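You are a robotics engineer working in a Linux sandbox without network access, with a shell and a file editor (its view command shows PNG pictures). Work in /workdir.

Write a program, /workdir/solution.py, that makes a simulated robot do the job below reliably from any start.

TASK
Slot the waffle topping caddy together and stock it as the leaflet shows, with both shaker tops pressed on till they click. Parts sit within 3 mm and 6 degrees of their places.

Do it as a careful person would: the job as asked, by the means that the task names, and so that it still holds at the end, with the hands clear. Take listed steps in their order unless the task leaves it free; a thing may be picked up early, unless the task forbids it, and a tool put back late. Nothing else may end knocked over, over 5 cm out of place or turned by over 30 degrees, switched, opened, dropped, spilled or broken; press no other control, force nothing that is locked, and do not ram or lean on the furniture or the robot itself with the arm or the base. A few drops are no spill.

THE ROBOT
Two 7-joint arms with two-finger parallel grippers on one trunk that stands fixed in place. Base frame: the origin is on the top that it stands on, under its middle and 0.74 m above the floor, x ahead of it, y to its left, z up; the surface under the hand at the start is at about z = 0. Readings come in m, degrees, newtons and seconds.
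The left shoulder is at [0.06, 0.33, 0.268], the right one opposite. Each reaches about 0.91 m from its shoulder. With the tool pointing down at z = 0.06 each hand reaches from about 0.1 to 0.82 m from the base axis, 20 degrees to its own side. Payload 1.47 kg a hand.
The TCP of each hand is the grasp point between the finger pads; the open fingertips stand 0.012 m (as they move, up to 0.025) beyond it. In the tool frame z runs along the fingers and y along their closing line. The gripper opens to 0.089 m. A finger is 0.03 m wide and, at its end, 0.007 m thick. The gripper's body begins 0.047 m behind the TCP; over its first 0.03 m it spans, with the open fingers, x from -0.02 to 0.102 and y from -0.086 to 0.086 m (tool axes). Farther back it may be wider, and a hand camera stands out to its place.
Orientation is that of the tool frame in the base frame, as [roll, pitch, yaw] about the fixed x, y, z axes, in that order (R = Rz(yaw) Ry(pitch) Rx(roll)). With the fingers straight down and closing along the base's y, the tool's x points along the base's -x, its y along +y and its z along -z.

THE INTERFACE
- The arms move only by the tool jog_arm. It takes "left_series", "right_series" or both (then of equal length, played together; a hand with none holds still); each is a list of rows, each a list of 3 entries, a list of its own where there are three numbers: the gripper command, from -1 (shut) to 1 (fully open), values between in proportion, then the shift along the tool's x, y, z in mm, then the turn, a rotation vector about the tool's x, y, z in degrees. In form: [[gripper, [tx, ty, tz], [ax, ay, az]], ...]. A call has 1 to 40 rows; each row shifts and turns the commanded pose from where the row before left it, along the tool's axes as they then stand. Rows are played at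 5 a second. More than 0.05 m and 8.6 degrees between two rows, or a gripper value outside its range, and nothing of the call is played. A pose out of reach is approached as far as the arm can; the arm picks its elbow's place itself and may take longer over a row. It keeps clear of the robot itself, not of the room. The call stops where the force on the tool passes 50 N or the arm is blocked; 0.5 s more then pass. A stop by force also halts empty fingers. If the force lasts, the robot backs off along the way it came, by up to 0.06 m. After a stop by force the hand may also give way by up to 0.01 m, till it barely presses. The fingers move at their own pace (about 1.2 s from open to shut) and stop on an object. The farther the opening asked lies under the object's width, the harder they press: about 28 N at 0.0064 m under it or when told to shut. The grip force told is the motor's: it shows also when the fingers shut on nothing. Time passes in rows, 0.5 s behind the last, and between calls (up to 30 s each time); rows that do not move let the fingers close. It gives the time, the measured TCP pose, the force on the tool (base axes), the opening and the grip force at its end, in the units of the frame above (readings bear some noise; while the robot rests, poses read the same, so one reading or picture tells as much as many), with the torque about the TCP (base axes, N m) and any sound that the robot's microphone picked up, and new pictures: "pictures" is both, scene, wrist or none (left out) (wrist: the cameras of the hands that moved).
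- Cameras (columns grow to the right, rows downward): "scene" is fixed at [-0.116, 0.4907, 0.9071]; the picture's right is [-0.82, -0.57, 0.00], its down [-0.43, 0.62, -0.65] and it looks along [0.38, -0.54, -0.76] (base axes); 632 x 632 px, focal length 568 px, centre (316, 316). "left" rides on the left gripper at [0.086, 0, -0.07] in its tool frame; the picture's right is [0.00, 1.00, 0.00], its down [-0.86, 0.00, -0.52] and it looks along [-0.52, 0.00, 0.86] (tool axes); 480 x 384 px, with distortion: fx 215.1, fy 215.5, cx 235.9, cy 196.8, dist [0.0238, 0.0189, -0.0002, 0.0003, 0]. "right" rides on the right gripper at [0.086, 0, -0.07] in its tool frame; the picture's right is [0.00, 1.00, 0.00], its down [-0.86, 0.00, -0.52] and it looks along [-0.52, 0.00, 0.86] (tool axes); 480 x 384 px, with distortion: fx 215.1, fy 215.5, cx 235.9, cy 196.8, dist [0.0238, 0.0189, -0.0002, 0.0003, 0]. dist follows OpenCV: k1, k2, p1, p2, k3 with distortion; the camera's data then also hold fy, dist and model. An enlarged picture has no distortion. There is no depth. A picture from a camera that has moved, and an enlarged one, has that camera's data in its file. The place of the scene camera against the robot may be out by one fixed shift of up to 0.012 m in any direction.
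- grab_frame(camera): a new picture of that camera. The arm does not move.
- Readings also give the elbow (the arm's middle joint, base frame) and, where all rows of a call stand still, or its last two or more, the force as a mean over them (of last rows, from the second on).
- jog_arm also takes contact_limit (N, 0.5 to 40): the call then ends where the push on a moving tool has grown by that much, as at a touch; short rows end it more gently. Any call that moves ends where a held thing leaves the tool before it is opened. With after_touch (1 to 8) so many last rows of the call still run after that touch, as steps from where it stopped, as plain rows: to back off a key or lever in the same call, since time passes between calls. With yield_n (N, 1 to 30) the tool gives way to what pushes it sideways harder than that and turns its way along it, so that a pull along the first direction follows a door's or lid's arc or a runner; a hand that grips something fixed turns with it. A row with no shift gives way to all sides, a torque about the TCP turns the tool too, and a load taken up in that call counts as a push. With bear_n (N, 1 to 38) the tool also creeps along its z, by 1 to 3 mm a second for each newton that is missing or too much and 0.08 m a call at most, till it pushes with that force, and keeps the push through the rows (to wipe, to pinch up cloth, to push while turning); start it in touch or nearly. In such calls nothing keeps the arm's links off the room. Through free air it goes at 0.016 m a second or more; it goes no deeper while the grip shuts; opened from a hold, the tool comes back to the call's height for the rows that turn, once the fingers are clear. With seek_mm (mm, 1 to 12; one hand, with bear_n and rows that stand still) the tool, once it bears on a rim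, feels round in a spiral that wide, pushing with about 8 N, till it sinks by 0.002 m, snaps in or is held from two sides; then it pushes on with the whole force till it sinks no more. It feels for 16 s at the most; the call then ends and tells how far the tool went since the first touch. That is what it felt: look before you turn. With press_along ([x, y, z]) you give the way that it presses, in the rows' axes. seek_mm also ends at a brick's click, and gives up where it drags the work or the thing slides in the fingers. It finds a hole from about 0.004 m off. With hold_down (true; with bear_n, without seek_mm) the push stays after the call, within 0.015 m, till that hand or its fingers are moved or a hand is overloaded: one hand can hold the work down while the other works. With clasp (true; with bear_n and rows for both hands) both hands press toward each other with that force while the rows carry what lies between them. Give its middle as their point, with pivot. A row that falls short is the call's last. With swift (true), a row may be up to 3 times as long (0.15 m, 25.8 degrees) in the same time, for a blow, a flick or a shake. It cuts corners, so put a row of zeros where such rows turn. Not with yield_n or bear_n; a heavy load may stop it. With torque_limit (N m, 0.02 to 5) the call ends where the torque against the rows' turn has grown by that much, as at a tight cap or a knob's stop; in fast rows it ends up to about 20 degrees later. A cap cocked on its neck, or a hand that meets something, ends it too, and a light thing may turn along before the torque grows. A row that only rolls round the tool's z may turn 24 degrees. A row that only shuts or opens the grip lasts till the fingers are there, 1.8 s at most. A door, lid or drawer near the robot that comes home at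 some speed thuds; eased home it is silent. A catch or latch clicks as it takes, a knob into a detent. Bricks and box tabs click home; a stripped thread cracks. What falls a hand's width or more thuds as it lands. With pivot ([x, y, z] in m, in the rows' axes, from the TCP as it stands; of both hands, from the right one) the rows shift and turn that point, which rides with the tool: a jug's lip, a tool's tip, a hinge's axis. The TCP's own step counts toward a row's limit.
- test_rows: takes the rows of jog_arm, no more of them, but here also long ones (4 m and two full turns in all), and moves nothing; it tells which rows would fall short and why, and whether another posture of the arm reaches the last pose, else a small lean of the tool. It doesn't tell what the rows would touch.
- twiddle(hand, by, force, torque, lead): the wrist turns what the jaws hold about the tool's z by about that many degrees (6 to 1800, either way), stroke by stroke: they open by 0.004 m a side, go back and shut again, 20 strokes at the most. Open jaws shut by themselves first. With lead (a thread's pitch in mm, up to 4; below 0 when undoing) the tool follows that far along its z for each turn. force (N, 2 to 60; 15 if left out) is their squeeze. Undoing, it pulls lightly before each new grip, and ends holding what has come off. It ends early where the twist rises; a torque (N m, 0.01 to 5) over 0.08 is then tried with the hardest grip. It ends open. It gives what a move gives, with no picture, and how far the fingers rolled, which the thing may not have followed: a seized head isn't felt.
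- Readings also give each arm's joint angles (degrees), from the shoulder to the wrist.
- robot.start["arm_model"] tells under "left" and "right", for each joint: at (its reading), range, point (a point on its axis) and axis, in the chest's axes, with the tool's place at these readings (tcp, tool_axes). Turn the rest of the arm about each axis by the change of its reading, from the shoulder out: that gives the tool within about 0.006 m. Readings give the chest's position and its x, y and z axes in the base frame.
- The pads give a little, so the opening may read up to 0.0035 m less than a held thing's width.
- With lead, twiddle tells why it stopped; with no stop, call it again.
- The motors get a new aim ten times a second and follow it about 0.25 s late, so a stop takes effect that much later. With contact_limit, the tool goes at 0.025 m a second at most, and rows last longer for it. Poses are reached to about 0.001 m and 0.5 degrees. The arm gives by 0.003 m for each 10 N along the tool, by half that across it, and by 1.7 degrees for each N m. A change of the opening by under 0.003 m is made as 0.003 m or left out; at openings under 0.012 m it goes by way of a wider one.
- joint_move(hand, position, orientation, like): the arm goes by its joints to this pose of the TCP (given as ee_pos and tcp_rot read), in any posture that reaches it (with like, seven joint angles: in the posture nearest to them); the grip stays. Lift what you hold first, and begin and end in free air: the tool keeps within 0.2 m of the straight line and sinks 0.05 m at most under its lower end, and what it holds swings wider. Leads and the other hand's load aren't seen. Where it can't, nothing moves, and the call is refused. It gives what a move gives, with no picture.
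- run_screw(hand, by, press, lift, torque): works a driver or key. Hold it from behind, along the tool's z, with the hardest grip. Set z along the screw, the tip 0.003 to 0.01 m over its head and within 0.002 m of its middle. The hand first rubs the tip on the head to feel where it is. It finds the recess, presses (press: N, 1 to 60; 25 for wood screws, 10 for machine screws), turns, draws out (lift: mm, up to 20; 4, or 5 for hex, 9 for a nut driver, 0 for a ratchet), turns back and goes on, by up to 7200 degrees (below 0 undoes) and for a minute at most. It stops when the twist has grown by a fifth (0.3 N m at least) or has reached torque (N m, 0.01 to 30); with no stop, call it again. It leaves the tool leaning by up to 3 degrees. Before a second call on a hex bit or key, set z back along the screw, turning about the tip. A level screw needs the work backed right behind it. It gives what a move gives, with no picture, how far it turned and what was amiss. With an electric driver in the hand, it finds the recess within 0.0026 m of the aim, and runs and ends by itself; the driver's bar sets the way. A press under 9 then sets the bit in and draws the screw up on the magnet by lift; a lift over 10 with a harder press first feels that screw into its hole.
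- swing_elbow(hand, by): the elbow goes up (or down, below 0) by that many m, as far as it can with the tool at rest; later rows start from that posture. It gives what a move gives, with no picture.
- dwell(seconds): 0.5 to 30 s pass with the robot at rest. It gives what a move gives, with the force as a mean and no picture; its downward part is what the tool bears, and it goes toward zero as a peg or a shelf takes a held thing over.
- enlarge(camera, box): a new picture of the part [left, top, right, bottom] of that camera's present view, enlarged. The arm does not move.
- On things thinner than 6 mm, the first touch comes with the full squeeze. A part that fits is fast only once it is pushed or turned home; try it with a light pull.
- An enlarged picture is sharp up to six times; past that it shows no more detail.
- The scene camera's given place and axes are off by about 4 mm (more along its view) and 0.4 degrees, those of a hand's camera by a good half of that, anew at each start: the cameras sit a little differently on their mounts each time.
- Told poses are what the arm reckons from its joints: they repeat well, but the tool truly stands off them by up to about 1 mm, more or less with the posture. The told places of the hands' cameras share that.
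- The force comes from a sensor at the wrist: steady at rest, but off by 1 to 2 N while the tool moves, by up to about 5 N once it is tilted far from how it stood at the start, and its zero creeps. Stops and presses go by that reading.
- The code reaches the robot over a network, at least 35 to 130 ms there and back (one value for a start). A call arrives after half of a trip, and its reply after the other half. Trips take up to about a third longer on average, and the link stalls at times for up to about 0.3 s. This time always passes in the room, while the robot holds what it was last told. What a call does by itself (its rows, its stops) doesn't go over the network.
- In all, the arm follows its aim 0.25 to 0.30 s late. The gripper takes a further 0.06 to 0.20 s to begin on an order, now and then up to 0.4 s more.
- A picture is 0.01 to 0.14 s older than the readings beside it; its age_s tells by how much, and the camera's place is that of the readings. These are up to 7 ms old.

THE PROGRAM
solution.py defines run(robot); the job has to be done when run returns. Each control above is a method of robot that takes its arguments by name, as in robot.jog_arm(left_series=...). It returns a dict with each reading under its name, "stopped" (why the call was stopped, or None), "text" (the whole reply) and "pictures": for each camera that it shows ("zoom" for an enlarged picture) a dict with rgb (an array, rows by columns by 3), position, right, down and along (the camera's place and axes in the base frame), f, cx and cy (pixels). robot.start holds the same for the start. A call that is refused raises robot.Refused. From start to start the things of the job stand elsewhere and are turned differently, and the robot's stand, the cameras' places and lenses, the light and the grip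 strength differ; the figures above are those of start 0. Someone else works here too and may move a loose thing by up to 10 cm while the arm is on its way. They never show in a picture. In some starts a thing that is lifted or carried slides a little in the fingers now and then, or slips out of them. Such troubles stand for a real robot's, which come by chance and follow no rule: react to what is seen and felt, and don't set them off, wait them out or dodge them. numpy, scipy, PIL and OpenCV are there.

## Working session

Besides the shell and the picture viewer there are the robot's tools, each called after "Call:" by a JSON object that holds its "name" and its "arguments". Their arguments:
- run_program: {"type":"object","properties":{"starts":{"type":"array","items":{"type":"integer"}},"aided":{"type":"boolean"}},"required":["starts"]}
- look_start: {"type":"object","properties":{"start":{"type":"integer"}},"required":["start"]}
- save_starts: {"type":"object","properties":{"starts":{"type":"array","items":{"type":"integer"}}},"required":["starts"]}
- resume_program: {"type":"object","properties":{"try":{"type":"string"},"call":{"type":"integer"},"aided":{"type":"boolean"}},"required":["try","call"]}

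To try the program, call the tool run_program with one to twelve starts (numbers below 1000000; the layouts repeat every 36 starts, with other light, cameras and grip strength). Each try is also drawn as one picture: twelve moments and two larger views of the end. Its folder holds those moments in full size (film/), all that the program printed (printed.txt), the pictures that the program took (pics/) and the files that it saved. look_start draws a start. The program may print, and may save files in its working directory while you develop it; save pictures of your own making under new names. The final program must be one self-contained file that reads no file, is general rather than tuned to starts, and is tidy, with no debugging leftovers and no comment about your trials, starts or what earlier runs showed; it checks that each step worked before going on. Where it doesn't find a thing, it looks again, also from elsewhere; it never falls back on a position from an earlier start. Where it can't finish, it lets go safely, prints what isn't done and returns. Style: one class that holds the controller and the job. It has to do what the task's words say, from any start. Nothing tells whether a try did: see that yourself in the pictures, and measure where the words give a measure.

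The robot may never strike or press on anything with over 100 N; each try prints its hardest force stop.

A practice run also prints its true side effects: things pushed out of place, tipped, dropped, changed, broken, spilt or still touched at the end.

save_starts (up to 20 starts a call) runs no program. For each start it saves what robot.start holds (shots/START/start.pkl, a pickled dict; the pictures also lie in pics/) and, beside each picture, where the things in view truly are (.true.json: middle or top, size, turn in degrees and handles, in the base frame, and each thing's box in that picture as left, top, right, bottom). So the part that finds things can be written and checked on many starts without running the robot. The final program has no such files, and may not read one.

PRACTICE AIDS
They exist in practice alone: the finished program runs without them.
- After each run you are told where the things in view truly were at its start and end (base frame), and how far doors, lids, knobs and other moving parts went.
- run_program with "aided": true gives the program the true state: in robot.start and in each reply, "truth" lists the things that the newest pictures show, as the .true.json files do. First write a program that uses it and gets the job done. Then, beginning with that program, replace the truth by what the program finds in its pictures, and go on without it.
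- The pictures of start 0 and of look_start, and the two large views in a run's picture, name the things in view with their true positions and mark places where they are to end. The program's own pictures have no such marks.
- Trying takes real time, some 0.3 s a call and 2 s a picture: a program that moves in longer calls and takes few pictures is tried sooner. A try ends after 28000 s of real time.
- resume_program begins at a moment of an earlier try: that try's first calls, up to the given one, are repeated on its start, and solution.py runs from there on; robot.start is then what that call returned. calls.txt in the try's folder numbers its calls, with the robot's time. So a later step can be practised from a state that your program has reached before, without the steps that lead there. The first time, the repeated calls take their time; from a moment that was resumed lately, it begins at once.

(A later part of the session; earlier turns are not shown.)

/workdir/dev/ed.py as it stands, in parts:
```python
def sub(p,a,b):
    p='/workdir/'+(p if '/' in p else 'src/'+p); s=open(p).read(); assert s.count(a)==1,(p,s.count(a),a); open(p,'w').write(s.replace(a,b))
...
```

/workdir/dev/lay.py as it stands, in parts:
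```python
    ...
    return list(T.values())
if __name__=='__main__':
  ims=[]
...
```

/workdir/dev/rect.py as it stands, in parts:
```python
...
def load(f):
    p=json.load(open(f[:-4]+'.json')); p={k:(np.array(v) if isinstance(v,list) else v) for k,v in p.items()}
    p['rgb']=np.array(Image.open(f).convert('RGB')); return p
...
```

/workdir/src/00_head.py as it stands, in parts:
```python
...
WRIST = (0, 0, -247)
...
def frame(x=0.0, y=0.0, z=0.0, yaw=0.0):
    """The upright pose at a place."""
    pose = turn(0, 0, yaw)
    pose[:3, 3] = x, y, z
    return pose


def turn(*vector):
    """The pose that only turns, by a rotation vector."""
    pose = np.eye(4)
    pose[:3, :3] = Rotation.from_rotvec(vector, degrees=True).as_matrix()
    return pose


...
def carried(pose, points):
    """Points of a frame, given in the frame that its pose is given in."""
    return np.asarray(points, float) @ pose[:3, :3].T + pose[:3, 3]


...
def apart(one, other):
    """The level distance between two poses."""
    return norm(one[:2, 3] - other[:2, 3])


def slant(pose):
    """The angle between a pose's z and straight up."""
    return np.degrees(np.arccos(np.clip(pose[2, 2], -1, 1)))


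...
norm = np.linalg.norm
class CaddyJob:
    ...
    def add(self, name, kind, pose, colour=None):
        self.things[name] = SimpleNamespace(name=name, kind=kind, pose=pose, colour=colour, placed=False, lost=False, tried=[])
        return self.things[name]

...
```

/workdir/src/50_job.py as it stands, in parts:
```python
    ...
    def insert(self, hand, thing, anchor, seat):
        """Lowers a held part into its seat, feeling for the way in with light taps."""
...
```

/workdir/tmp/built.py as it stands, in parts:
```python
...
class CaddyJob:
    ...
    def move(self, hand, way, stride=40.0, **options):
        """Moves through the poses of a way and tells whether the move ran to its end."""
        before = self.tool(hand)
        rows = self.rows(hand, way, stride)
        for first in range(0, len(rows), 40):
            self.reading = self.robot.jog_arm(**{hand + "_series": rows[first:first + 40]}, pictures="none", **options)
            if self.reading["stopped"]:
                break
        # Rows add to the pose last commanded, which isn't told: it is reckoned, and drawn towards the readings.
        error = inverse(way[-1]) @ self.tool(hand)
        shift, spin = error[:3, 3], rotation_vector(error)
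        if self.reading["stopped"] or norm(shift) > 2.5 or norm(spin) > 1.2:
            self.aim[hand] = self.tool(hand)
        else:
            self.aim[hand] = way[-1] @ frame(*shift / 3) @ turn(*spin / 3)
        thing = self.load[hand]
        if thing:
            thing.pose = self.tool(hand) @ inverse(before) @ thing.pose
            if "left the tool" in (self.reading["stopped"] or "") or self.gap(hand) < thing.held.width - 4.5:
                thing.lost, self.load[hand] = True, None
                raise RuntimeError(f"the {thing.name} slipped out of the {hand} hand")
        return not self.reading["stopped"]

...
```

```bash
cd /workdir && cat src/40_find.py
```

```text
    # ----------------------------------------------------------------- finding

    def trust(self, view):
        """How much each pixel of a view tells: nothing where the gripper is, and most straight down."""
        rows, columns = np.indices(view.rgb.shape[:2])
        rays = np.dstack([columns - view.centre[0], rows - view.centre[1], 0 * rows + view.f])
        trust = (np.minimum(rays @ view.told[2, :3] / norm(rays, axis=2), 0) ** 2).astype(np.float32)
        for part in self.gripper_parts(view.gap):
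            outline = self.pixels(view, carried(inverse(view.told) @ view.tool, part))
            cv2.fillConvexPoly(trust, cv2.convexHull(outline.astype(np.int32)), 0)
        return cv2.erode(trust, np.ones((9, 9)))

    def homography(self, view, height, area):
        """Maps the cells of a level plane over an area, which is given by its corners, to the pixels of a view."""
        plane = inverse(self.camera(view)) @ frame(*area[0], height)
        lens = np.array([[view.f, 0, view.centre[0]], [0, view.f, view.centre[1]], [0, 0, 1]])
        return lens @ plane[:3, [0, 1, 3]] * (MAP_STEP, MAP_STEP, 1)

    def flatten(self, view, image, height, area):
        """An image of a view as it falls on a level plane."""
        size = [round(side / MAP_STEP) + 1 for side in np.subtract(area[1], area[0])]
        return cv2.warpPerspective(image.astype(np.float32), self.homography(view, height, area), size, flags=cv2.INTER_LINEAR | cv2.WARP_INVERSE_MAP)

    def learn_table_colour(self, hand, views):
        """Takes the commonest colour in front of the robot for that of the table."""
        samples = []
        for view in views:
            flat = self.flatten(view, np.dstack([np.log(view.rgb + 4), self.trust(view)]), 0, ((60, -420), (440, 420)))
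            samples.append(flat[cv2.erode(flat[..., 3], np.ones((3, 3))) > 0.3, :3])
        samples = np.vstack(samples)
        middle = np.median(samples, 0)
        for width in (0.15, 0.08, 0.05):
            off = samples - middle
            middle = np.median(samples[(np.ptp(off, axis=1) < width) & (np.abs(off[:, 1]) < 0.5)], 0)
        self.table_colour[hand] = middle.astype(np.float32)

    def colour_maps(self, views, colour, heights, area):
        """For each height, a map of the share of the views that show a colour there."""
        images = [np.dstack([self.likeness(v.hand, v.rgb, colour), np.ones(v.rgb.shape[:2])]) * self.trust(v)[..., None] for v in views]
        sums = [sum(self.flatten(view, image, height, area) for view, image in zip(views, images)) for height in heights]
        return [total[..., 0] / (total[..., 1] + 0.15) for total in sums]

    def circle_map(self, views, radius, height, area):
        """A map of how clearly the views show a level circle round each point."""
        total = 0
        for view in views:
            flat = self.flatten(view, np.dstack([np.log(cv2.GaussianBlur(view.rgb, (0, 0), 0.8).mean(2) + 4), self.trust(view)]), height, area)
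            dy, dx = np.gradient(flat[..., 0])
            trust = cv2.erode(flat[..., 1], np.ones((3, 3)))
            weight = trust / (dx ** 2 + dy ** 2 + 0.02 ** 2)
            total += np.dstack([(dx ** 2 - dy ** 2) * weight, 2 * dx * dy * weight, trust])
        y, x = np.mgrid[-9:10, -9:10] * MAP_STEP
        ring, angle = ramp(np.abs(np.hypot(x, y) - radius), 6, 2), 2 * np.arctan2(y, x)
        return sum(cv2.filter2D(total[..., i] / (total[..., 2] + 0.15), -1, ring * wave(angle) / ring.sum())
                   for i, wave in enumerate((np.cos, np.sin)))

    def candidates(self, views, thing, area, foot=0.0):
        """The likeliest poses for a standing thing: its layers show its colour, bare table is round it, and nothing else stands there."""
        layers = np.array([(x, y, 1, 0, *rest) for x, y, *rest in PATTERNS[thing.kind]], float)
        heights = layers[:, -1] + foot
        table = self.colour_maps(views, "table", [0], area)[0]
        maps = self.colour_maps(views, thing.colour, heights, area)
        if thing.kind == "bottle":
            maps[-1:] = self.colour_maps(views, "white", heights[-1:], area)
        extent = int(np.max(np.hypot(layers[:, 4], np.abs(layers[:, 1]) + layers[:, 5]) + layers[:, 6] + 35) / MAP_STEP)
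        y, x = np.mgrid[-extent:extent + 1, -extent:extent + 1] * MAP_STEP
        best, best_yaw = np.zeros_like(table), np.zeros_like(table)
        for yaw in [0] if thing.kind in ROUND else range(-120, -59, 3) if thing.kind == "leaflet" else range(-180, 0, 4):
            beside, _ = self.separation(carried(frame(yaw=-yaw), np.c_[x.ravel(), y.ravel(), 0 * x.ravel()]), layers)
            beside = beside.T.reshape(-1, *x.shape)
            around = (beside.min(0) > 8) * (beside.min(0) < 32) * 1.0
            around /= around.sum()
            masks = [mask / mask.sum() - around * (thing.colour != "table") for mask in ramp(beside, 2, -2)]
            score = np.prod([np.maximum(cv2.filter2D(layer, -1, mask), 0.02) for layer, mask in zip(maps, masks)], 0) ** (1 / len(maps))
            if thing.kind == "top":
                score = ramp(score, 0.2, 0.6) * self.circle_map(views, layers[0, -2], heights[0], area)
            score *= ramp(cv2.filter2D(table, -1, around), 0.1, 0.45)
            best_yaw[score > best] = yaw
            best = np.maximum(best, score)
        places = map_places(best.shape, area)
        likely = best > 0.15
        contents = [part.name for part in self.things.values() if part.placed and thing.kind == "base"]
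        room = self.separation(places[likely], self.prisms((thing.name, "rest", *contents)))[0].min(1)
        best[likely] *= room > np.max(layers[:, 5] + layers[:, 6]) + (20 if thing.kind == "divider" else -8)
        found = []
        while best.max() > 0.15 and len(found) < 5:
            row, column = np.unravel_index(best.argmax(), best.shape)
            found.append(frame(*places[row, column, :2], foot, best_yaw[row, column]))
            cv2.circle(best, (int(column), int(row)), extent * 2 // 3, 0, -1)
        return found

    def colour_volume(self, views, thing, colour, area):
        """How far the views speak for (1) or against (-1) a colour at each cell over an area, where no known thing hides it."""
        heights = np.arange(0, 200, MAP_STEP)
        shape = self.flatten(views[0], views[0].rgb, 0, area).shape[:2]
        spots = map_places(shape, area).reshape(-1, 3)
        unlike = [other.name for other in self.things.values() if other.colour != colour]
        reliefs = np.dstack([self.relief(spots, self.prisms((thing.name, *without)), 4, 3).reshape(shape) for without in ((), unlike)])
        votes = weights = 0
        for view in views:
            ground = np.zeros((*view.rgb.shape[:2], 2))
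            for height in heights:
                met = cv2.warpPerspective(reliefs, self.homography(view, height, area), view.rgb.shape[1::-1], flags=cv2.INTER_NEAREST) > height
                ground[met] = height
            vote = 2 * self.likeness(view.hand, view.rgb, colour) - 1
            vote = np.where((ground[..., 1] > 0) & (ground[..., 1] >= ground[..., 0]), np.minimum(vote, 0.3), vote)
            image = np.dstack([vote, self.trust(view), ground[..., 0]])
            vote, trust, hiding = np.moveaxis([self.flatten(view, image, height, area) for height in heights], -1, 0)
            trust = trust * (hiding <= heights[:, None, None])
            votes, weights = votes + vote * trust, weights + trust
        return np.where(self.table_room(spots).reshape(shape) > 0, (votes - 0.1) / (weights + 0.2), -1)

    def probes(self, kind, count):
        """Points in and round a thing, in its own frame, which of them lie inside it, and which of those in a white band."""
        corners = self.edges(kind)[:, 0]
        points = np.random.default_rng(0).uniform(corners.min(0) - 12, corners.max(0) + 12, (count, 3)) * (1, kind in ROUND, 1)
        inside = self.within(kind, points)
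        return points, inside, inside & np.any([(low < points[:, 2]) & (points[:, 2] < high) for low, high in WHITE_BANDS.get(kind, [])], 0)

    def fallen_candidates(self, views, thing, area):
        """The likeliest poses for a thing that may lie any way up: its inside shows its colours and its surroundings don't."""
        chance, middle = np.random.default_rng(0), np.array([0, 0, height_of(thing.kind) / 2])
        points, inside, white = self.probes(thing.kind, 500)
        weight = np.where(inside, 1 / inside.sum(), -0.5 / (~inside).sum())
        volume = np.array([self.colour_volume(views, thing, colour, area).T for colour in (thing.colour, "white")])
        volume = np.pad(volume, [(0, 0)] + [(1, 1)] * 3, constant_values=-1)
        origin = np.r_[area[0], 0] - MAP_STEP

        def rating(places, spins):
            placed = places[:, None] + (points - middle) @ spins.transpose(0, 2, 1)
            cells = np.clip(np.rint((placed - origin) / MAP_STEP).astype(int), (0, 0, 1), np.array(volume.shape[1:]) - 1)
            sunk = np.maximum(-placed[:, inside, 2].min(1), 0)
            return volume[(white.astype(int), *np.moveaxis(cells, -1, 0))] @ weight - sunk / 40

        odds = np.exp(8 * volume[0].ravel())
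        places = origin + MAP_STEP * np.transpose(np.unravel_index(chance.choice(odds.size, 6000, p=odds / odds.sum()), volume[0].shape))
        spins = Rotation.from_quat(chance.normal(size=(len(places), 4))).as_matrix()
        scores = rating(places, spins)
        for size, count in zip(np.geomspace(12, 0.8, 150), np.geomspace(1500, 60, 150).astype(int)):
            places, spins, scores = (array[np.argsort(-scores)[:count]] for array in (places, spins, scores))
            moves = chance.normal(0, size, (2, count, 3)) * chance.random((2, count, 1))
            trial = places + moves[0], spins @ Rotation.from_rotvec(moves[1] / 35).as_matrix()
            rated = rating(*trial)
            better = rated > scores
            places[better], spins[better], scores[better] = trial[0][better], trial[1][better], rated[better]
        found = []
        for index in np.argsort(-scores):
            pose = frame(*places[index]) @ turn(*rotation_vector(spins[index])) @ frame(*-middle)
            if all(norm(pose[:3, 3] - other[:3, 3]) > 12 for other in found):
                found.append(pose)
        return found[:3]

    def colour_fit(self, views, thing):
        """The share of a thing's skin that shows the colour that it should."""
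        points, inside, white = self.probes(thing.kind, 2500)
        agreement = [0]
        for view in views:
            near_side = np.sign(carried(inverse(thing.pose), view.told[:3, 3])[1])
            skin = points[inside] + (0, near_side * (PLATES[thing.kind][0] / 2 if thing.kind in PLATES else 0), 0)
            rgb = self.sample(view.rgb, self.pixels(view, carried(inverse(self.camera(view)) @ thing.pose, skin))[None])[0]
            right = np.abs(self.likeness(view.hand, rgb, thing.colour) - white[inside] * (thing.colour != "white"))
            agreement.extend(right[~self.hidden(view, thing, thing.pose, skin)])
        return np.mean(agreement)

    def upended(self, kind, pose):
        return pose @ frame(z=self.edges(kind)[:, 0, 2].max()) @ turn(0, 180, 0)

    def grounded(self, kind, pose):
        """A thing's pose brought down or up onto the floor under it, if that is near."""
        points = carried(pose, self.edges(kind)[:, 0])
        lowest = frame(*points[points[:, 2].argmin()])
        in_rest = np.all(np.abs((inverse(self.things["rest"].pose) @ pose)[:2, 3]) < 70) and not fallen(pose)
        drop = lowest[2, 3] - (FLOOR if self.in_caddy(lowest) else REST_FLOOR * in_rest)
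        return shifted(pose, z=-drop * (drop < 6))

    def examine(self, views, thing, guesses):
        """The pose of a thing that fits close views best, starting from guesses, after how well it fits."""
        def refit(spread):
            pose, quality = self.refine(views, trial, spread, frame(*middle_of(thing.kind, trial.pose)))
            trial.pose = pose @ frame(yaw=bearing(-pose[2]) * (thing.kind in ROUND))
            return quality * (1 + pose[2, 2] / 12)

        trial, fits = posed(thing, None), [(0.0, thing.pose)]
        for trial.pose in guesses if len(views) > 1 else []:
            for spread in ((10, 10, 12, 0, 0, 0), (8,) * 6, (8, 8, 8, 0, 0, 0)):
                refit(spread)
            fits.append((refit((8,) * 6) * self.colour_fit(views, trial), trial.pose))
            trial.pose = levelled(thing.kind, trial.pose)
            fits.append((1.1 * refit((3, 3, 4, 0, 0, 2)) * self.colour_fit(views, trial), trial.pose))
        return max(fits, key=lambda fit: fit[0])

    def overlook(self, hand, pose, twist=0.0):
        """Takes a hand high up to where its camera looks down on a place."""
        azimuth, distance, _ = self.polar(hand, pose)
        radius = np.clip(distance, 260, 480)
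        lean = -np.clip((distance - radius) / 8, 0, 25)
        return self.fly(hand, self.around_shoulder(hand, azimuth, radius, 370, twist) @ pointing_down(lean))

    def nearest_hand(self, pose):
        loaded = [hand for hand in HANDS if self.load[hand]]
        return min(loaded or HANDS, key=lambda hand: self.polar(hand, pose)[1] + 200 * (hand != self.hand))

    def find(self, thing, poses, aside=0.0):
        """Looks, from above or from aside, whether a thing is at one of some poses."""
        last_seen = thing.pose
        for pose in poses:
            self.note(thing, pose)
            self.use(self.nearest_hand(pose))
            if self.overlook(self.hand, shifted(pose, y=aside)) and self.locate(self.hand, thing, 14, 5):
                thing.lost = False
                return True
        self.note(thing, last_seen)
        return False

    def views_round(self, place, reach):
        """Views from all round of what lies within some reach of a place."""
        self.use(self.nearest_hand(frame(*place)))
        over = frame(*place, self.polar(self.hand, frame(*place))[0])
        corners = place + box_points((-reach, reach), (-reach, reach), (0, 0), 999)
        return [self.look(self.hand, corners) for x, y in VIEWPOINTS if self.overlook(self.hand, over @ frame(x, y))]

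    def trace(self, thing, guesses):
        """Examines the places of some guesses one after the other, and yields what examine tells of each."""
        while guesses:
            places = np.array([middle_of(thing.kind, pose) for pose in guesses])
            near = norm(places - places[0], axis=1) < 40
            views = self.views_round(places[0], max(height_of(thing.kind) / 2, PRISMS[thing.kind][0][2], 24) + 18)
            yield self.examine(views, thing, list(compress(guesses, near)))
            guesses = list(compress(guesses, ~near))

    def survey(self, swing=0.0):
        """Views of the whole table, from places that are swung round the shoulders by some angle."""
        views = []
        for hand in [hand for hand in HANDS if self.load[hand]] or HANDS:
            self.use(hand)
            seen = [self.look(hand) for azimuth, radius, lean in SURVEY[hand]
                    if self.fly(hand, self.around_shoulder(hand, azimuth + swing, radius, 420) @ pointing_down(lean))]
            if hand not in self.table_colour:
                self.learn_table_colour(hand, seen)
            views += seen
        return views

    def search(self, thing):
        """Looks for a thing that has moved or fallen, round the place where it was last seen and then over the whole table."""
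        x, y = thing.pose[:2, 3]
        anchor, seats = self.seats(thing)
        likely = [thing.pose]
        if thing is not anchor and apart(thing.pose, anchor.pose @ seats[0]) < 60:
            likely.append(anchor.pose @ seats[0])
        fits = [(0.0, thing.pose)]
        for area in (((x - 240, y - 240), (x + 240, y + 240)),) * 2 + (WORK_AREA,):
            self.wait(3)
            views = self.survey() if area is WORK_AREA else self.views_round((x, y, 0), 200)
            guesses = self.candidates(views, thing, area) if views else []
            if thing.kind in ("base", "top"):
                if self.find(thing, guesses + likely):
                    return
                guesses = [self.upended("top", pose) for pose in guesses[:2] if thing.kind == "top"]
            elif views:
                lying = self.fallen_candidates(views, thing, area)
                guesses = lying + [self.upended(thing.kind, pose) for pose in lying] + guesses[:2] + likely
            for fit in self.trace(thing, guesses):
                fits.append(fit)
                if fit[0] > SURE_FIT:
                    break
            if fits[-1][0] > SURE_FIT:
                break
        score, pose = max(fits, key=lambda fit: fit[0])
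        if score < FAIR_FIT:
            raise RuntimeError(f"the {thing.name} can't be found")
        thing.pose, thing.lost = self.grounded(thing.kind, pose), False

    def recover(self, thing):
        """Finds a lost thing, and looks again at the things round it, which it may have pushed."""
        last_seen = thing.pose
        self.search(thing)
        for other in self.things.values():
            near = min(apart(other.pose, pose) for pose in (last_seen, thing.pose)) < 90 + sum(PRISMS[t.kind][0][2] for t in (thing, other))
            if near and other is not thing and other.kind in GOOD_FIT and not other.placed and not self.find(other, [other.pose]):
                with suppress(RuntimeError):
                    self.search(other)

    def take_stock(self):
        """Finds all parts, the leaflet and the bare table, and sets the cameras right."""
        wanted = [("base", "base", "brown", 0), ("board", "board", "wood", REST_FLOOR), *((name, "divider", "wood", REST_FLOOR) for name in DIVIDERS),
                  *((name, kind, colour, 0) for name, (kind, colour, _, _) in STOCK.items() if colour != "white"),
                  ("sign", "sign", "green", 0), ("sugar shaker", "shaker", "white", 0), *((name, "top", "table", 0) for name in TOPS)]
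        for name, kind, colour, _ in [("leaflet", "leaflet", "cream", 0), *wanted]:
            self.add(name, kind, frame(), colour).lost = True
        views = []
        for side in (0, 1, -1):
            views += self.survey(11 * side)
            self.find_leaflet(views)
            for name, _, _, foot in wanted:
                if self.things[name].lost:
                    self.find(self.things[name], self.candidates(views, self.things[name], WORK_AREA, foot), 120 * side)
            missing = [name for name, _, _, _ in wanted if self.things[name].lost]
            if not missing:
                break
        else:
            raise RuntimeError("not found: " + ", ".join(missing))
        first, second, board = (self.things[name] for name in (*DIVIDERS, "board"))
        if apart(first.pose, board.pose) < apart(second.pose, board.pose):
            first.pose, second.pose = second.pose, first.pose
        self.add("rest", "rest", at_height(second.pose, 0))
        self.map_table(views)
        for hand in sorted(HANDS, key=lambda hand: hand != self.hand):
            self.calibrate(hand)
        if not self.calibrated:
            raise RuntimeError("no camera gets a good view of the base")

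    def find_leaflet(self, views):
        """Finds the leaflet, which leans back and faces the robot, so that the arms can keep clear of it."""
        leaflet, fits = self.things["leaflet"], []
        for pose in self.candidates(views, leaflet, ((300, -1100), (1000, 500))):
            page = pose @ frame(y=-98) @ turn(-29, 0, 0)
            found, quality = self.refine(views, posed(leaflet, page), (16, 16, 0, 0, 0, 5), pose)
            fits.append((quality, found @ inverse(page) @ pose))
        if fits:
            leaflet.pose, leaflet.lost = max(fits, key=lambda fit: fit[0])[1], False

    def map_table(self, views):
        """Maps how far each place is from where the table ends or carries something that isn't part of the job."""
        table = self.colour_maps(views, "table", [0], WORK_AREA)[0] > 0.4
        beside, _ = self.separation(map_places(table.shape, WORK_AREA)[~table], self.prisms(("leaflet", "post", "left arm", "right arm")))
        table[~table] = beside.min(1) < 60
        self.bare_table = MAP_STEP * cv2.distanceTransform(table.astype(np.uint8), cv2.DIST_L2, 5)
```

```bash
cd /workdir && cat dev/build.py dev/x9.py dev/x5.py dev/x_rec.py dev/calls.py dev/s.sh; ls; ls tries | tail -20
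```

```text
"""usage: build.py [extra dev files...]  -> solution.py"""
import sys, glob
src = ''.join(open(f).read() for f in sorted(glob.glob('/workdir/src/*.py')))
for f in sys.argv[1:]:
    src += '\n\n' + open('/workdir/dev/' + f).read()
compile(src, 'solution.py', 'exec')
open('/workdir/solution.py', 'w').write(src)
print(src.count('\n'), 'lines')
class Topple(Dev):
    """practice: lay parts over on purpose, then stand them up again"""
    def topple(self,th):
        rng=self.rng; S=self.free_spots(th); o=self.take(th,S,HANDS)
        if not o: return
        hand=o.hand; g=inverse(th.pose)@self.tool(hand); pr=self.prisms((th.name,)); b=self.things['base'].pose
        for _ in range(3000):
            s=rng.choice([-1,1])
            tilt=turn(s*35,0,0) if th.kind=='top' else turn(0,-60,0) if th.kind in ROUND else turn(s*50,0,0)
            p=frame(*b[:2,3]+rng.uniform(-230,230,2),0,rng.uniform(0,360))@tilt; B=carried(p,self.body_points(th.kind))
            p=shifted(p,z=(65 if th.kind=='top' else 8 if th.kind in ROUND else 22)-B[:,2].min()); r=self.separation(B,pr)[0].min(); H=carried(p@g,self.hand_points(70))
            lo=60 if th.kind=='top' else 8
            if lo<r<lo+25 and not self.in_caddy(p) and self.table_room(B).min()>70 and self.column_room(H).min()>30 and self.strain(hand,p@g)<3 and self.clearance(H,pr)>10 and H[:,2].min()>5 and self.clearance(carried(p@g,[WRIST]),pr)>100:
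                way=self.way_to(hand,p@g)
                if self.reaches(hand,way): self.go(hand,way); break
        self.load[hand]=None; self.set_fingers(hand,70 if th.kind in ROUND else 30); a=self.aim[hand]@frame(z=-50); self.go(hand,[a,shifted(a,z=60)],10); th.lost=True
        self.L('TROUBLE DROPPED',th.name)
    def stand(self,th):
        if fallen(th.pose): self.free(th); raise RuntimeError('again')
        if not self.find(th,[th.pose]): th.lost=True; raise RuntimeError('not standing')
        self.L('TROUBLE-FREE DONE',th.name)
    def work(self):
        self.take_stock()
        self.rng=np.random.default_rng(SEED+int(abs(self.robot.start['right_ee_pos'][1])*1e4)+int(self.robot.start['pictures']['scene']['f']*100))
        for g in GROUPS:
            th=self.things[STEPS[self.rng.choice(g)]]
            try: self.attempt(th,self.topple); self.attempt(th,self.stand)
            except RuntimeError as e: print('Stopped',e)
SEED=0; GROUPS=[[9,10],[3,4,5,6,7,8],[0,0,11]]
Dev=Topple
import traceback as _tb
def _r(a,n=1): return np.round(np.asarray(a,float),n).tolist()
class Dev(CaddyJob):
    """logs only; the truth is never used for acting"""
    T=[]
    def L(self,*a): LOG(f"{self.reading['time_s']:.0f}",*a)
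    def look(self,hand,points=None):
        v=super().look(hand,points); self.T=self.robot.calls[-1][2].get('truth') or []
        v.n=sum(c[0]=='enlarge' for c in self.robot.calls)-1
        STATE[v.n]=(_copy.deepcopy(self.things),_copy.deepcopy(self.mount_error),dict(self.table_colour),v.gap); return v
    def terr(self,thing,pose):
        c=[t for t in self.T if NAMES.get(t['name'])==thing.kind.replace('capped','shaker')]
        if not c: return ''
        mid=carried(pose,(0,0,{'bottle':130,'capped':86}.get(thing.kind,height_of(thing.kind))/2))
        t=min(c,key=lambda t:norm(np.array(t['centre'])*1000-mid)); e=(mid-np.array(t['centre'])*1000)@self.tool(self.hand)[:3,:3]
        return f"err {_r(e)}"+(f" {wrapped(bearing(pose[:,0])-t['yaw'],180):.1f}" if thing.kind not in ROUND else '')+(f" TILT {t['tilt']}" if t['tilt'] else '')
    def refine(self,views,thing,spread,pivot):
        p,q=super().refine(views,thing,spread,pivot); d=inverse(thing.pose)@p; view=views[0]
        if len(views)>1: return p,q
        FITS.append((view.n,thing.name,thing.pose,spread,pivot,p,q))
        self.L(f" #{view.n}",view.hand[0],'held' if self.load[view.hand] is thing else 'see',thing.name,f"q{q:.2f} d",_r(d[:3,3]),_r(rotation_vector(d)),self.terr(thing,p)); return p,q
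    def examine(self,views,thing,guesses):
        s,p=super().examine(views,thing,guesses); EX.append(([v.n for v in views],thing.name,guesses,s,p))
        self.L('EXAMINE',thing.name,[v.n for v in views],len(guesses),f'{s:.2f} slant {slant(p):.0f}',_r(middle_of(thing.kind,p),0),self.terr(thing,p)); return s,p
    def calibrate(self,hand):
        super().calibrate(hand); e=self.mount_error[hand]; self.L('CAL',hand,hand in self.calibrated,_r(e[:3,3],2),_r(rotation_vector(e),2))
    def choose(self,thing,goals,hands):
        o=super().choose(thing,goals,hands)
        self.L('CHOOSE',thing.name,o and (o.hand,round(float(o.cost),1),o.spin,'grasp',o.index,_r(o.goal[:2,3],0)),_r(thing.pose[:2,3],0)); return o
    def lower(self,hand,depth,stride,limit):
        z=self.aim[hand][2,3]; f=super().lower(hand,depth,stride,limit); t=self.load[hand]
        self.L('  lower',round(depth,1),limit,'free' if f else f'STOP after {z-self.tool(hand)[2,3]:.1f}',t and f'foot {t.pose[2,3]:.1f}' or f'z {self.tool(hand)[2,3]:.1f}'); return f
    def move(self,hand,way,stride=40.,**o):
        try: return super().move(hand,way,stride,**o)
        finally:
            r=self.reading; h=[l for l in r['text'].split('\n') if l.startswith('heard')]
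            if 'bear_n' in o or h or (r['stopped'] and 'changed by as much' not in r['stopped']): self.L('  move',o,h,r[hand+'_contact_force'],round(self.tool(hand)[2,3],1),(r['stopped'] or '')[:110])
    def let_go(self):
        self.L('TROUBLE',_tb.format_exc().strip().split('\n')[-1]); super().let_go()
    def search(self,thing): self.L('SEARCH',thing.name); super().search(thing)
    def fit(self,thing): super().fit(thing); self.L('DONE',thing.name)
    def low_way(self,hand,end):
        W=super().low_way(hand,end); t=self.load[hand]; dz=t.pose[2,3]-self.tool(hand)[2,3]
        self.L('  LOW',self.reaches(hand,W),[round(p[2,3]+dz) for p in W]); return W
    def drag(self,thing):
        p=thing.pose; super().drag(thing); self.L('FREE-DRAG',thing.name,_r((thing.pose-p)[:2,3],0))
    def free(self,thing): self.L('FREE',thing.name); super().free(thing)
    def sight(self,hand,thing,anchor,seat): self.goal=super().sight(hand,thing,anchor,seat); return self.goal
    def insert(self,hand,thing,anchor,seat):
        super().insert(hand,thing,anchor,seat); e=inverse(self.goal[0])@self.tool(hand)@inverse(self.goal[1]); self.L('  MISS',thing.name,_r(e[:3,3]),_r(rotation_vector(e)))
    def park(self,hand):
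        if 'sign' in self.things and self.things['sign'].placed and not getattr(self,'ended',0):
            self.ended=1; self.overlook(self.hand,self.things['base'].pose); self.look_at(self.hand,self.things['base'],30); LOG('END',self.T)
        super().park(hand)
import copy as _copy
STATE={}; FITS=[]; EX=[]
def run(robot):
    robot=Rec(robot); j=Dev(robot)
    import builtins; pr=builtins.print
    globals()['print']=lambda *a:(LOG('PRINT',*a),None if a[0].startswith('Trying') else pr(*a))
    try: j.work()
    except Exception as e: LOG(_tb.format_exc()[-1500:]); pr('CRASH',repr(e))
    _pickle.dump((STATE,FITS),open('state.pkl','wb')); _pickle.dump((EX,j.bare_table),open('ex.pkl','wb')); robot.save()
import time as _time, pickle as _pickle
_LOG=[]
def LOG(*a):
    _LOG.append(' '.join(str(x) for x in a))
    with open('log.txt','a') as f: f.write(_LOG[-1]+'\n')
def _strip(r):
    r=dict(r)
    if r.get('pictures'): r['pictures']={k:{a:b for a,b in p.items() if a!='rgb'} for k,p in r['pictures'].items()}
    return r
class Rec:
    def __init__(s,robot): s.robot=robot; s.start=robot.start; s.Refused=robot.Refused; s.calls=[]; s.t=_time.time()
    def __getattr__(s,name):
        f=getattr(s.robot,name)
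        def call(**k):
            t=_time.time()
            try: r=f(**k)
            except s.Refused as e:
                s.calls.append((name,k,str(e),_time.time()-t,len(_LOG))); LOG('REFUSED',name,str(e)[:150]); raise
            s.calls.append((name,k,_strip(r),_time.time()-t,len(_LOG))); return r
        return call
    def save(s):
        _pickle.dump((_strip(s.start),s.calls),open('rec.pkl','wb'))
        T={}
        for c in s.calls: T[c[0]]=T.get(c[0],0)+c[3]
        LOG('WALL',round(_time.time()-s.t),{k:(sum(c[0]==k for c in s.calls),round(v)) for k,v in T.items()})
import pickle,sys,numpy as np
st,C=pickle.load(open('/workdir/runs/'+sys.argv[1]+'/rec.pkl','rb')); h=sys.argv[2]; a,b=map(float,sys.argv[3:5])
for i,c in enumerate(C):
    r=c[2]
    if isinstance(r,dict) and c[0] in('jog_arm','joint_move') and a<=r['time_s']<=b: print(i,c[0][:5],r['time_s'],len(c[1].get(h+'_series',[])),np.round(np.array(r[h+'_ee_pos'])*1000,1).tolist(),r[h+'_tcp_rot'],np.round(r[h+'_joint angles']).astype(int).tolist(),r[h+'_contact_force'],r[h+'_finger_gap'],(r['stopped'] or '')[28:80])
cd /workdir; python dev/sm.py $1 | grep -v SEARCH | sed -E 's/\[[0-9]+, [0-9]+, [0-9]+, ([0-9]+, )?([0-9]+)\]/#\2/; s/couldn.t be brought.*/again/; s/ shaker top/ top/; s/\.0([],])/\1/g' | awk '{k=$2 $3 $4 $5 $6; if (c[k]++<5 || $1=="==") print; if ($1=="==") delete c}'
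dev
pics
runs
shots
solution.py
src
start0
tmpls: cannot access 'tries': No such file or directory
```

```bash
cd /workdir && ls runs | tail -40 | tr '\n' ' '; cat dev/ed.py dev/sm.py; python - <<'E'
import pickle,glob
st,C=pickle.load(open(sorted(glob.glob('runs/031*/rec.pkl'))[0],'rb'))
import json
for h in ('left','right'):
    m=st['arm_model'][h]
    for k,v in m.items(): print(h,k,v)
t=[c for c in C if c[0]=='test_rows']
print(len(t))
seen=set()
for c in t:
    r=c[2]
    s=r['text'] if isinstance(r,dict) else r
    import re
    k=re.sub(r'[-0-9.]+','#',s)[:90]
    if k not in seen:
        seen.add(k); print(list(r.keys()) if isinstance(r,dict) else '', s[:600]); print()
E
```

```text
024_start63 024_start64 024_start66 024_start67 024_start68 024_start69 025_start72 025_start73 025_start74 025_start75 025_start76 025_start77 025_start78 025_start79 026_start74 026_start76 027_start80 027_start81 027_start82 027_start83 027_start84 027_start85 027_start86 027_start87 027_start88 027_start89 027_start90 027_start91 028_start83 029_start83 030_start72 030_start73 030_start75 030_start76 030_start77 030_start78 031_start40 031_start41 031_start43 031_start44 def sub(p,a,b):
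    p='/workdir/'+(p if '/' in p else 'src/'+p); s=open(p).read(); assert s.count(a)==1,(p,s.count(a),a); open(p,'w').write(s.replace(a,b))
def between(p,a,b,new):
    p='/workdir/'+(p if '/' in p else 'src/'+p); s=open(p).read(); i=s.index(a); k=s.index(b,i+1) if b else len(s); open(p,'w').write(s[:i]+new+s[k:])
"""sm.py RUNPREFIX : compact summary"""
import sys,glob,re,ast,numpy as np
def end(T):
    b=[t for t in T if t['name']=='caddy base']
    if not b: return 'no base'
    b=b[0]; a=np.radians(b['yaw']); Rm=np.array([[np.cos(a),np.sin(a)],[-np.sin(a),np.cos(a)]]); o=[]
    W={'strawberry':[(-65,31.3)],'blueberry':[(0,31.3)],'caramel':[(65,31.3)],'sugar':[(-65,-31.3)],'sprinkles':[(0,-31.3)],'cinnamon':[(65,-31.3)],'shaker':[(-65,-31.3),(65,-31.3)],'cross':[(-32.5,0),(32.5,0)],'handle':[(0,0)],'toppings':[(0,0)]}
    for t in T:
        k=t['name'].split()[0]
        if k in W:
            p=Rm@(np.array(t['centre'][:2])-b['centre'][:2])*1000; e=min((p-w for w in W[k]),key=np.linalg.norm)
            o.append(f"{k[:4]} {e[0]:.1f},{e[1]:.1f} z{t['foot_top_z'][0]*1000:.0f}"+(f" T{t['tilt']}" if t['tilt'] else '')+('!!' if np.linalg.norm(e)>2.4 else ''))
    return ' | '.join(o)
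for d in sorted(glob.glob('/workdir/runs/'+sys.argv[1]+'*')):
    try: L=open(d+'/log.txt').read().split('\n')
    except Exception: print(d,'no log'); continue
    print('==',d.split('/')[-1],'done',sum(' DONE ' in l for l in L),'taps',sum('lower 8.5 3 STOP' in l or 'lower 12 3 STOP' in l for l in L),[l.split()[0] for l in L if l[:1].isdigit()][-1],'s',[l.split()[1] for l in L if l.startswith('WALL')])
    last=None
    for l in L:
        if re.search(r'TROUBLE|FREE|SEARCH|EXAMINE|Stopped|Error|thud|CAL \w+ False',l) and not l.startswith('PRINT Trying'):
            l=l.replace('RuntimeError: ','')
            if l.split(' ',1)[-1]!=last: print('  ',l[:130])
            last=l.split(' ',1)[-1]
        if l.startswith('END'): print('  ',end(ast.literal_eval(l[4:])))
left at [-45.12, -16.58, 30.85, 116.38, 8.61, 78.11, 162.9]
left range [[-175.0, 175.0], [-116.0, 118.0], [-175.0, 175.0], [-3.0, 181.0], [-175.0, 175.0], [-95.0, 178.0], [-175.0, 175.0]]
left point [[0.06, 0.33, 0.0], [0.06, 0.33, 0.0], [0.001, 0.2708, 0.2809], [0.0506, 0.2824, 0.2937], [0.3894, 0.3746, 0.298], [0.3894, 0.3746, 0.298], [0.462, 0.3969, 0.201]]
left axis [[0.0, 0.0, -1.0], [-0.7086, 0.7057, 0.0], [0.2014, 0.2022, -0.9584], [-0.2615, 0.954, 0.1463], [-0.9352, -0.288, 0.2063], [-0.2943, 0.9557, -0.0001], [0.0003, 0.0002, 1.0]]
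left slides [False, False, False, False, False, False, False]
left tcp [0.4619, 0.3969, 0.0512]
left tool_axes [[-1.0, -0.0004, 0.0003], [-0.0004, 1.0, -0.0002], [-0.0003, -0.0002, -1.0]]
right at [53.86, -18.57, -15.8, 119.78, -5.06, 78.14, -140.1]
right range [[-175.0, 175.0], [-116.0, 118.0], [-175.0, 175.0], [-3.0, 181.0], [-175.0, 175.0], [-95.0, 178.0], [-175.0, 175.0]]
right point [[0.06, -0.33, 0.0], [0.06, -0.33, 0.0], [0.005, -0.4054, 0.2778], [0.0448, -0.3751, 0.2939], [0.3185, -0.1553, 0.2992], [0.3185, -0.1553, 0.2992], [0.3769, -0.1065, 0.2023]]
right axis [[0.0, 0.0, 1.0], [-0.8076, 0.5898, 0.0], [-0.1878, -0.2572, 0.9479], [-0.6248, 0.7759, 0.0867], [0.751, 0.6277, -0.2049], [-0.6412, 0.7674, 0.0003], [0.0003, 0.0007, -1.0]]
right slides [False, False, False, False, False, False, False]
right tcp [0.3769, -0.1064, 0.0525]
right tool_axes [[-1.0, 0.0003, -0.0003], [0.0003, 1.0, 0.0007], [0.0003, 0.0007, -1.0]]
36
['stopped', 'text', 'every row is in reach', 'truth', 'pictures'] every row is in reach

['stopped', 'text', 'left hand would fall short', 'truth', 'pictures'] left hand would fall short: row 2, 3 (row 2: the arm would meet the robot's body; short by 0.025 m and 3.0 degrees; no clear posture reaches the last pose from here)
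```

```bash
cd /workdir && cat > dev/t20.py <<'E'
import pickle,glob,numpy as np,sys
sys.path.insert(0,'tmp')
src=''.join(open(f).read() for f in sorted(glob.glob('/workdir/src/*.py'))); exec(src)
def fk(m,q,chest):
    T=np.eye(4); P=[]
    for p,a,q0,qq in zip(m['point'],m['axis'],m['at'],q):
        p=1000*np.array(p); P.append(carried(T,p)+chest)
        T=T@frame(*p)@turn(*np.array(a)*(qq-q0))@frame(*-p)
    return np.array(P+[carried(T,1000*np.array(m['tcp']))+chest])
if __name__=='__main__':
  for f in sorted(glob.glob('runs/0[2-9]*/rec.pkl')):
    st,C=pickle.load(open(f,'rb')); last=None
    for i,c in enumerate(C):
        r=c[2]
        if not isinstance(r,dict) or c[0]!='jog_arm': continue
        h='left' if 'left_series' in c[1] else 'right'
        p=frame(*1000*np.array(r[h+'_ee_pos'])); p[:3,:3]=Rotation.from_euler('xyz',r[h+'_tcp_rot'],degrees=True).as_matrix()
        s=r['stopped'] or ''
        bad=s and 'changed by as much' not in s and 'left the tool' not in s
        if slant(p)<128 and (p[2,3]<110 or bad):
            if last is not None and apart(last,p)<40 and not bad: continue
            if last is not None and apart(last,p)<40 and bad and lastbad: continue
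            last=p; lastbad=bad
            sh=np.array([60,330*(1 if h=='left' else -1),268]); w=carried(p,WRIST)-sh
            P=fk(st['arm_model'][h],r[h+'_joint angles'],np.array([0,0,268]))
            print(f[5:16].replace('start',''),h[0],p[:3,3].round().astype(int).tolist(),'sl',round(slant(p)),'out %.2f'%(p[:2,2]@w[:2]/norm(w[:2])),'wr',round(norm(w[:2])),round(w[2]+268),np.round(r[h+'_joint angles']).astype(int).tolist(),'el',round(1000*r[h+'_elbow'][2]),'j5z',round(P[4,2]),'BAD '+s[28:75] if bad else '')
E
python dev/t20.py
```

```text
026_74 r [251, -15, 56] sl 95 out 0.33 wr 204 78 [74, 40, -43, 162, 126, 113, -175] el 469 j5z 153 
026_74 l [484, 289, 42] sl 104 out -0.16 wr 394 101 [9, 38, 29, 131, -88, 94, 166] el 470 j5z 173 
030_73 r [308, -520, 42] sl 105 out 0.05 wr 191 107 [-14, -94, -148, 165, -78, 22, -74] el 202 j5z 87 
030_73 r [308, -520, 51] sl 105 out 0.05 wr 190 115 [-14, -93, -147, 166, -78, 22, -74] el 206 j5z 94 BAD d): the arm was blocked (forearm on something o
030_73 r [268, -521, 45] sl 115 out -0.08 wr 192 150 [-24, -87, -140, 170, -80, 33, -68] el 243 j5z 124 
030_73 r [208, -540, 44] sl 115 out -0.31 wr 223 148 [-21, -62, -120, 172, -20, 26, -111] el 380 j5z 172 
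030_73 r [288, -520, 42] sl 105 out -0.05 wr 190 108 [-28, -96, -149, 166, -77, 35, -78] el 192 j5z 92 
030_73 r [289, -520, 35] sl 105 out -0.05 wr 189 100 [-27, -97, -150, 165, -78, 35, -79] el 188 j5z 85 BAD d): the arm was blocked (forearm on something o
030_75 l [438, 140, 41] sl 105 out 0.43 wr 259 106 [95, -93, -125, 160, -12, -19, -108] el 222 j5z 129 
030_75 r [270, -122, 42] sl 105 out -0.14 wr 212 105 [85, -72, -128, 170, -2, 16, -127] el 328 j5z 149 
030_75 r [310, -223, 40] sl 105 out -0.45 wr 282 104 [57, -90, -126, 155, -41, 51, -97] el 240 j5z 112 
030_75 l [438, 140, 43] sl 105 out 0.43 wr 259 107 [92, -97, -118, 160, 12, -19, -129] el 209 j5z 153 
030_76 l [582, 272, 73] sl 105 out 0.16 wr 430 137 [91, -93, -111, 132, -26, 15, -85] el 232 j5z 131 
030_76 r [318, -340, 42] sl 105 out -0.40 wr 241 107 [-67, -37, 126, 162, -48, 48, 165] el 483 j5z 178 
030_78 r [289, -593, 56] sl 97 out -0.06 wr 263 86 [23, -53, -123, 154, 65, 41, -170] el 421 j5z 160 
031_40 l [372, 172, 67] sl 120 out -0.34 wr 372 190 [18, 20, 40, 141, -68, 80, 161] el 529 j5z 253 
031_40 l [457, 12, 57] sl 105 out -0.29 wr 527 122 [17, 45, -5, 104, 70, 88, -151] el 439 j5z 186 
031_40 l [570, 382, 58] sl 97 out -0.07 wr 469 89 [-15, 45, -21, 115, 93, 97, -158] el 439 j5z 159 
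031_41 r [175, 39, 66] sl 120 out -0.74 wr 553 190 [39, 41, 20, 101, 17, 92, -152] el 456 j5z 248 
031_41 r [404, -392, 56] sl 105 out -0.33 wr 349 121 [42, -98, -117, 145, -40, 48, -88] el 204 j5z 118 
031_43 l [394, 117, 35] sl 107 out -0.13 wr 350 106 [40, 38, -40, 139, 93, 96, -169] el 475 j5z 177 
031_43 r [282, -279, 68] sl 120 out -0.62 wr 326 192 [-40, -57, 104, 154, 14, 61, 116] el 417 j5z 221 
031_43 r [216, -520, 56] sl 105 out -0.38 wr 207 120 [-21, -60, -122, 172, 0, 32, -131] el 389 j5z 168 
031_43 l [390, 221, 112] sl 96 out 0.06 wr 233 139 [78, -90, -123, 140, -168, -22, 47] el 240 j5z 88 BAD ): the arm was blocked (hand on something outsi
031_43 l [450, 252, 61] sl 101 out 0.06 wr 300 107 [93, -50, -120, 148, 75, 39, -171] el 437 j5z 180 
031_43 l [449, 253, 62] sl 101 out 0.06 wr 300 110 [93, -49, -120, 149, 75, 39, -170] el 441 j5z 183 BAD : the force on the tool passed its limit at 51 
031_43 l [390, 222, 55] sl 97 out 0.06 wr 233 86 [71, -78, -119, 162, 42, 15, -157] el 306 j5z 156 
031_44 r [200, 96, 66] sl 120 out -0.40 wr 505 188 [90, 46, -50, 112, 74, 103, -160] el 447 j5z 249 
031_44 l [455, 366, 110] sl 95 out 0.32 wr 243 130 [66, -84, -136, 151, -97, -25, -30] el 261 j5z 64 BAD ): the arm was blocked (forearm on something ou
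031_44 l [556, 407, 72] sl 95 out 0.42 wr 347 94 [2, 37, -34, 139, 125, 96, -162] el 475 j5z 166 
```

```bash
cd /workdir && grep -n "TROUBLE\|CHOOSE\|lower\|move\|held" runs/031_start43/log.txt | tail -32 | cut -c1-190
```

```text
121:585 CHOOSE first shaker top ('left', 238.6, 180, 'grasp', 6, [390.0, 160.0]) [392.0, 66.0]
125:592 TROUBLE RuntimeError: the left hand can't get to the first shaker top
135:634 CHOOSE first shaker top ('left', 365.6, 180, 'grasp', 6, [390.0, 160.0]) [391.0, 66.0]
139:644 TROUBLE RuntimeError: the left hand can't get to the first shaker top
149:684 CHOOSE first shaker top ('left', 534.6, 180, 'grasp', 6, [390.0, 160.0]) [391.0, 66.0]
153:692 TROUBLE RuntimeError: the left hand can't get to the first shaker top
163:734 CHOOSE first shaker top ('left', 751.6, 180, 'grasp', 6, [390.0, 160.0]) [392.0, 66.0]
167:742 TROUBLE RuntimeError: the left hand can't get to the first shaker top
169:761 CHOOSE sugar shaker ('right', 3.7, 60, 'grasp', 0, [330.0, -320.0]) [456.0, -224.0]
175:783 TROUBLE DROPPED sugar shaker
180:829 CHOOSE sugar shaker ('right', 7.8, 0, 'grasp', 16, [230.0, -520.0]) [286.0, -339.0]
186:855   lower 45 4 STOP after 12.6 foot 1.0
188:858 TROUBLE RuntimeError: again
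190:866 TROUBLE-FREE DONE sugar shaker
191:878 CHOOSE first divider ('left', 4.5, 0, 'grasp', 0, [290.0, 260.0]) [168.0, 61.0]
194:898 TROUBLE DROPPED first divider
203:958 CHOOSE first divider ('left', 14.9, 0, 'grasp', 6, [430.0, 220.0]) [362.0, 8.0]
206:981   move {} [] [-0.5, -0.3, 0.7] 112.4 stopped in row 34 (left hand): the arm was blocked (hand on something outside); the commanded pose is now the 
208:981 TROUBLE RuntimeError: the left arm was stopped (stopped in row 34 (left hand): the arm was blocked (hand on something outside); the commanded pose is now the measured one)
209:984   move {} [] [-0.5, -0.3, 0.8] 106.5 stopped in row 13 (left hand): the force on the tool passed its limit at 50 N (the readings are from after the
210:985   move {'contact_limit': 4} [] [-0.4, -0.2, 0.8] 104.8 stopped in row 4 (left hand): the arm was blocked (hand on something outside); the commanded pose is now the m
211:985   lower 300 4 STOP after 1.7 foot 63.1
216:1029 CHOOSE first divider ('left', 15.9, 180, 'grasp', 7, [430.0, 220.0]) [420.0, 218.0]
219:1056   move {} [] [-1.4, -1.8, 17.4] 61.6 stopped in row 2 (left hand): the force on the tool passed its limit at 51 N (the readings are from after the 
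221:1056 TROUBLE RuntimeError: the left arm was stopped (stopped in row 2 (left hand): the force on the tool passed its limit at 51 N (the readings are from after the stop); the commanded po
222:1061   move {} [] [-1.4, 0.2, 18.2] 61.0 stopped in row 2 (left hand): the force on the tool passed its limit at 53 N (the readings are from after the 
223:1062   lower 300 4 STOP after 1.0 foot 13.6
228:1108 CHOOSE first divider ('left', 16.8, 0, 'grasp', 6, [430.0, 220.0]) [429.0, 221.0]
231:1131   lower 45 4 STOP after 9.7 foot 3.7
233:1136 TROUBLE RuntimeError: again
235:1144 TROUBLE-FREE DONE first divider
236:WALL 1447 {'joint_move': (236, 552), 'jog_arm': (205, 587), 'enlarge': (261, 143), 'test_rows': (63, 14), 'dwell': (31, 82)}
```

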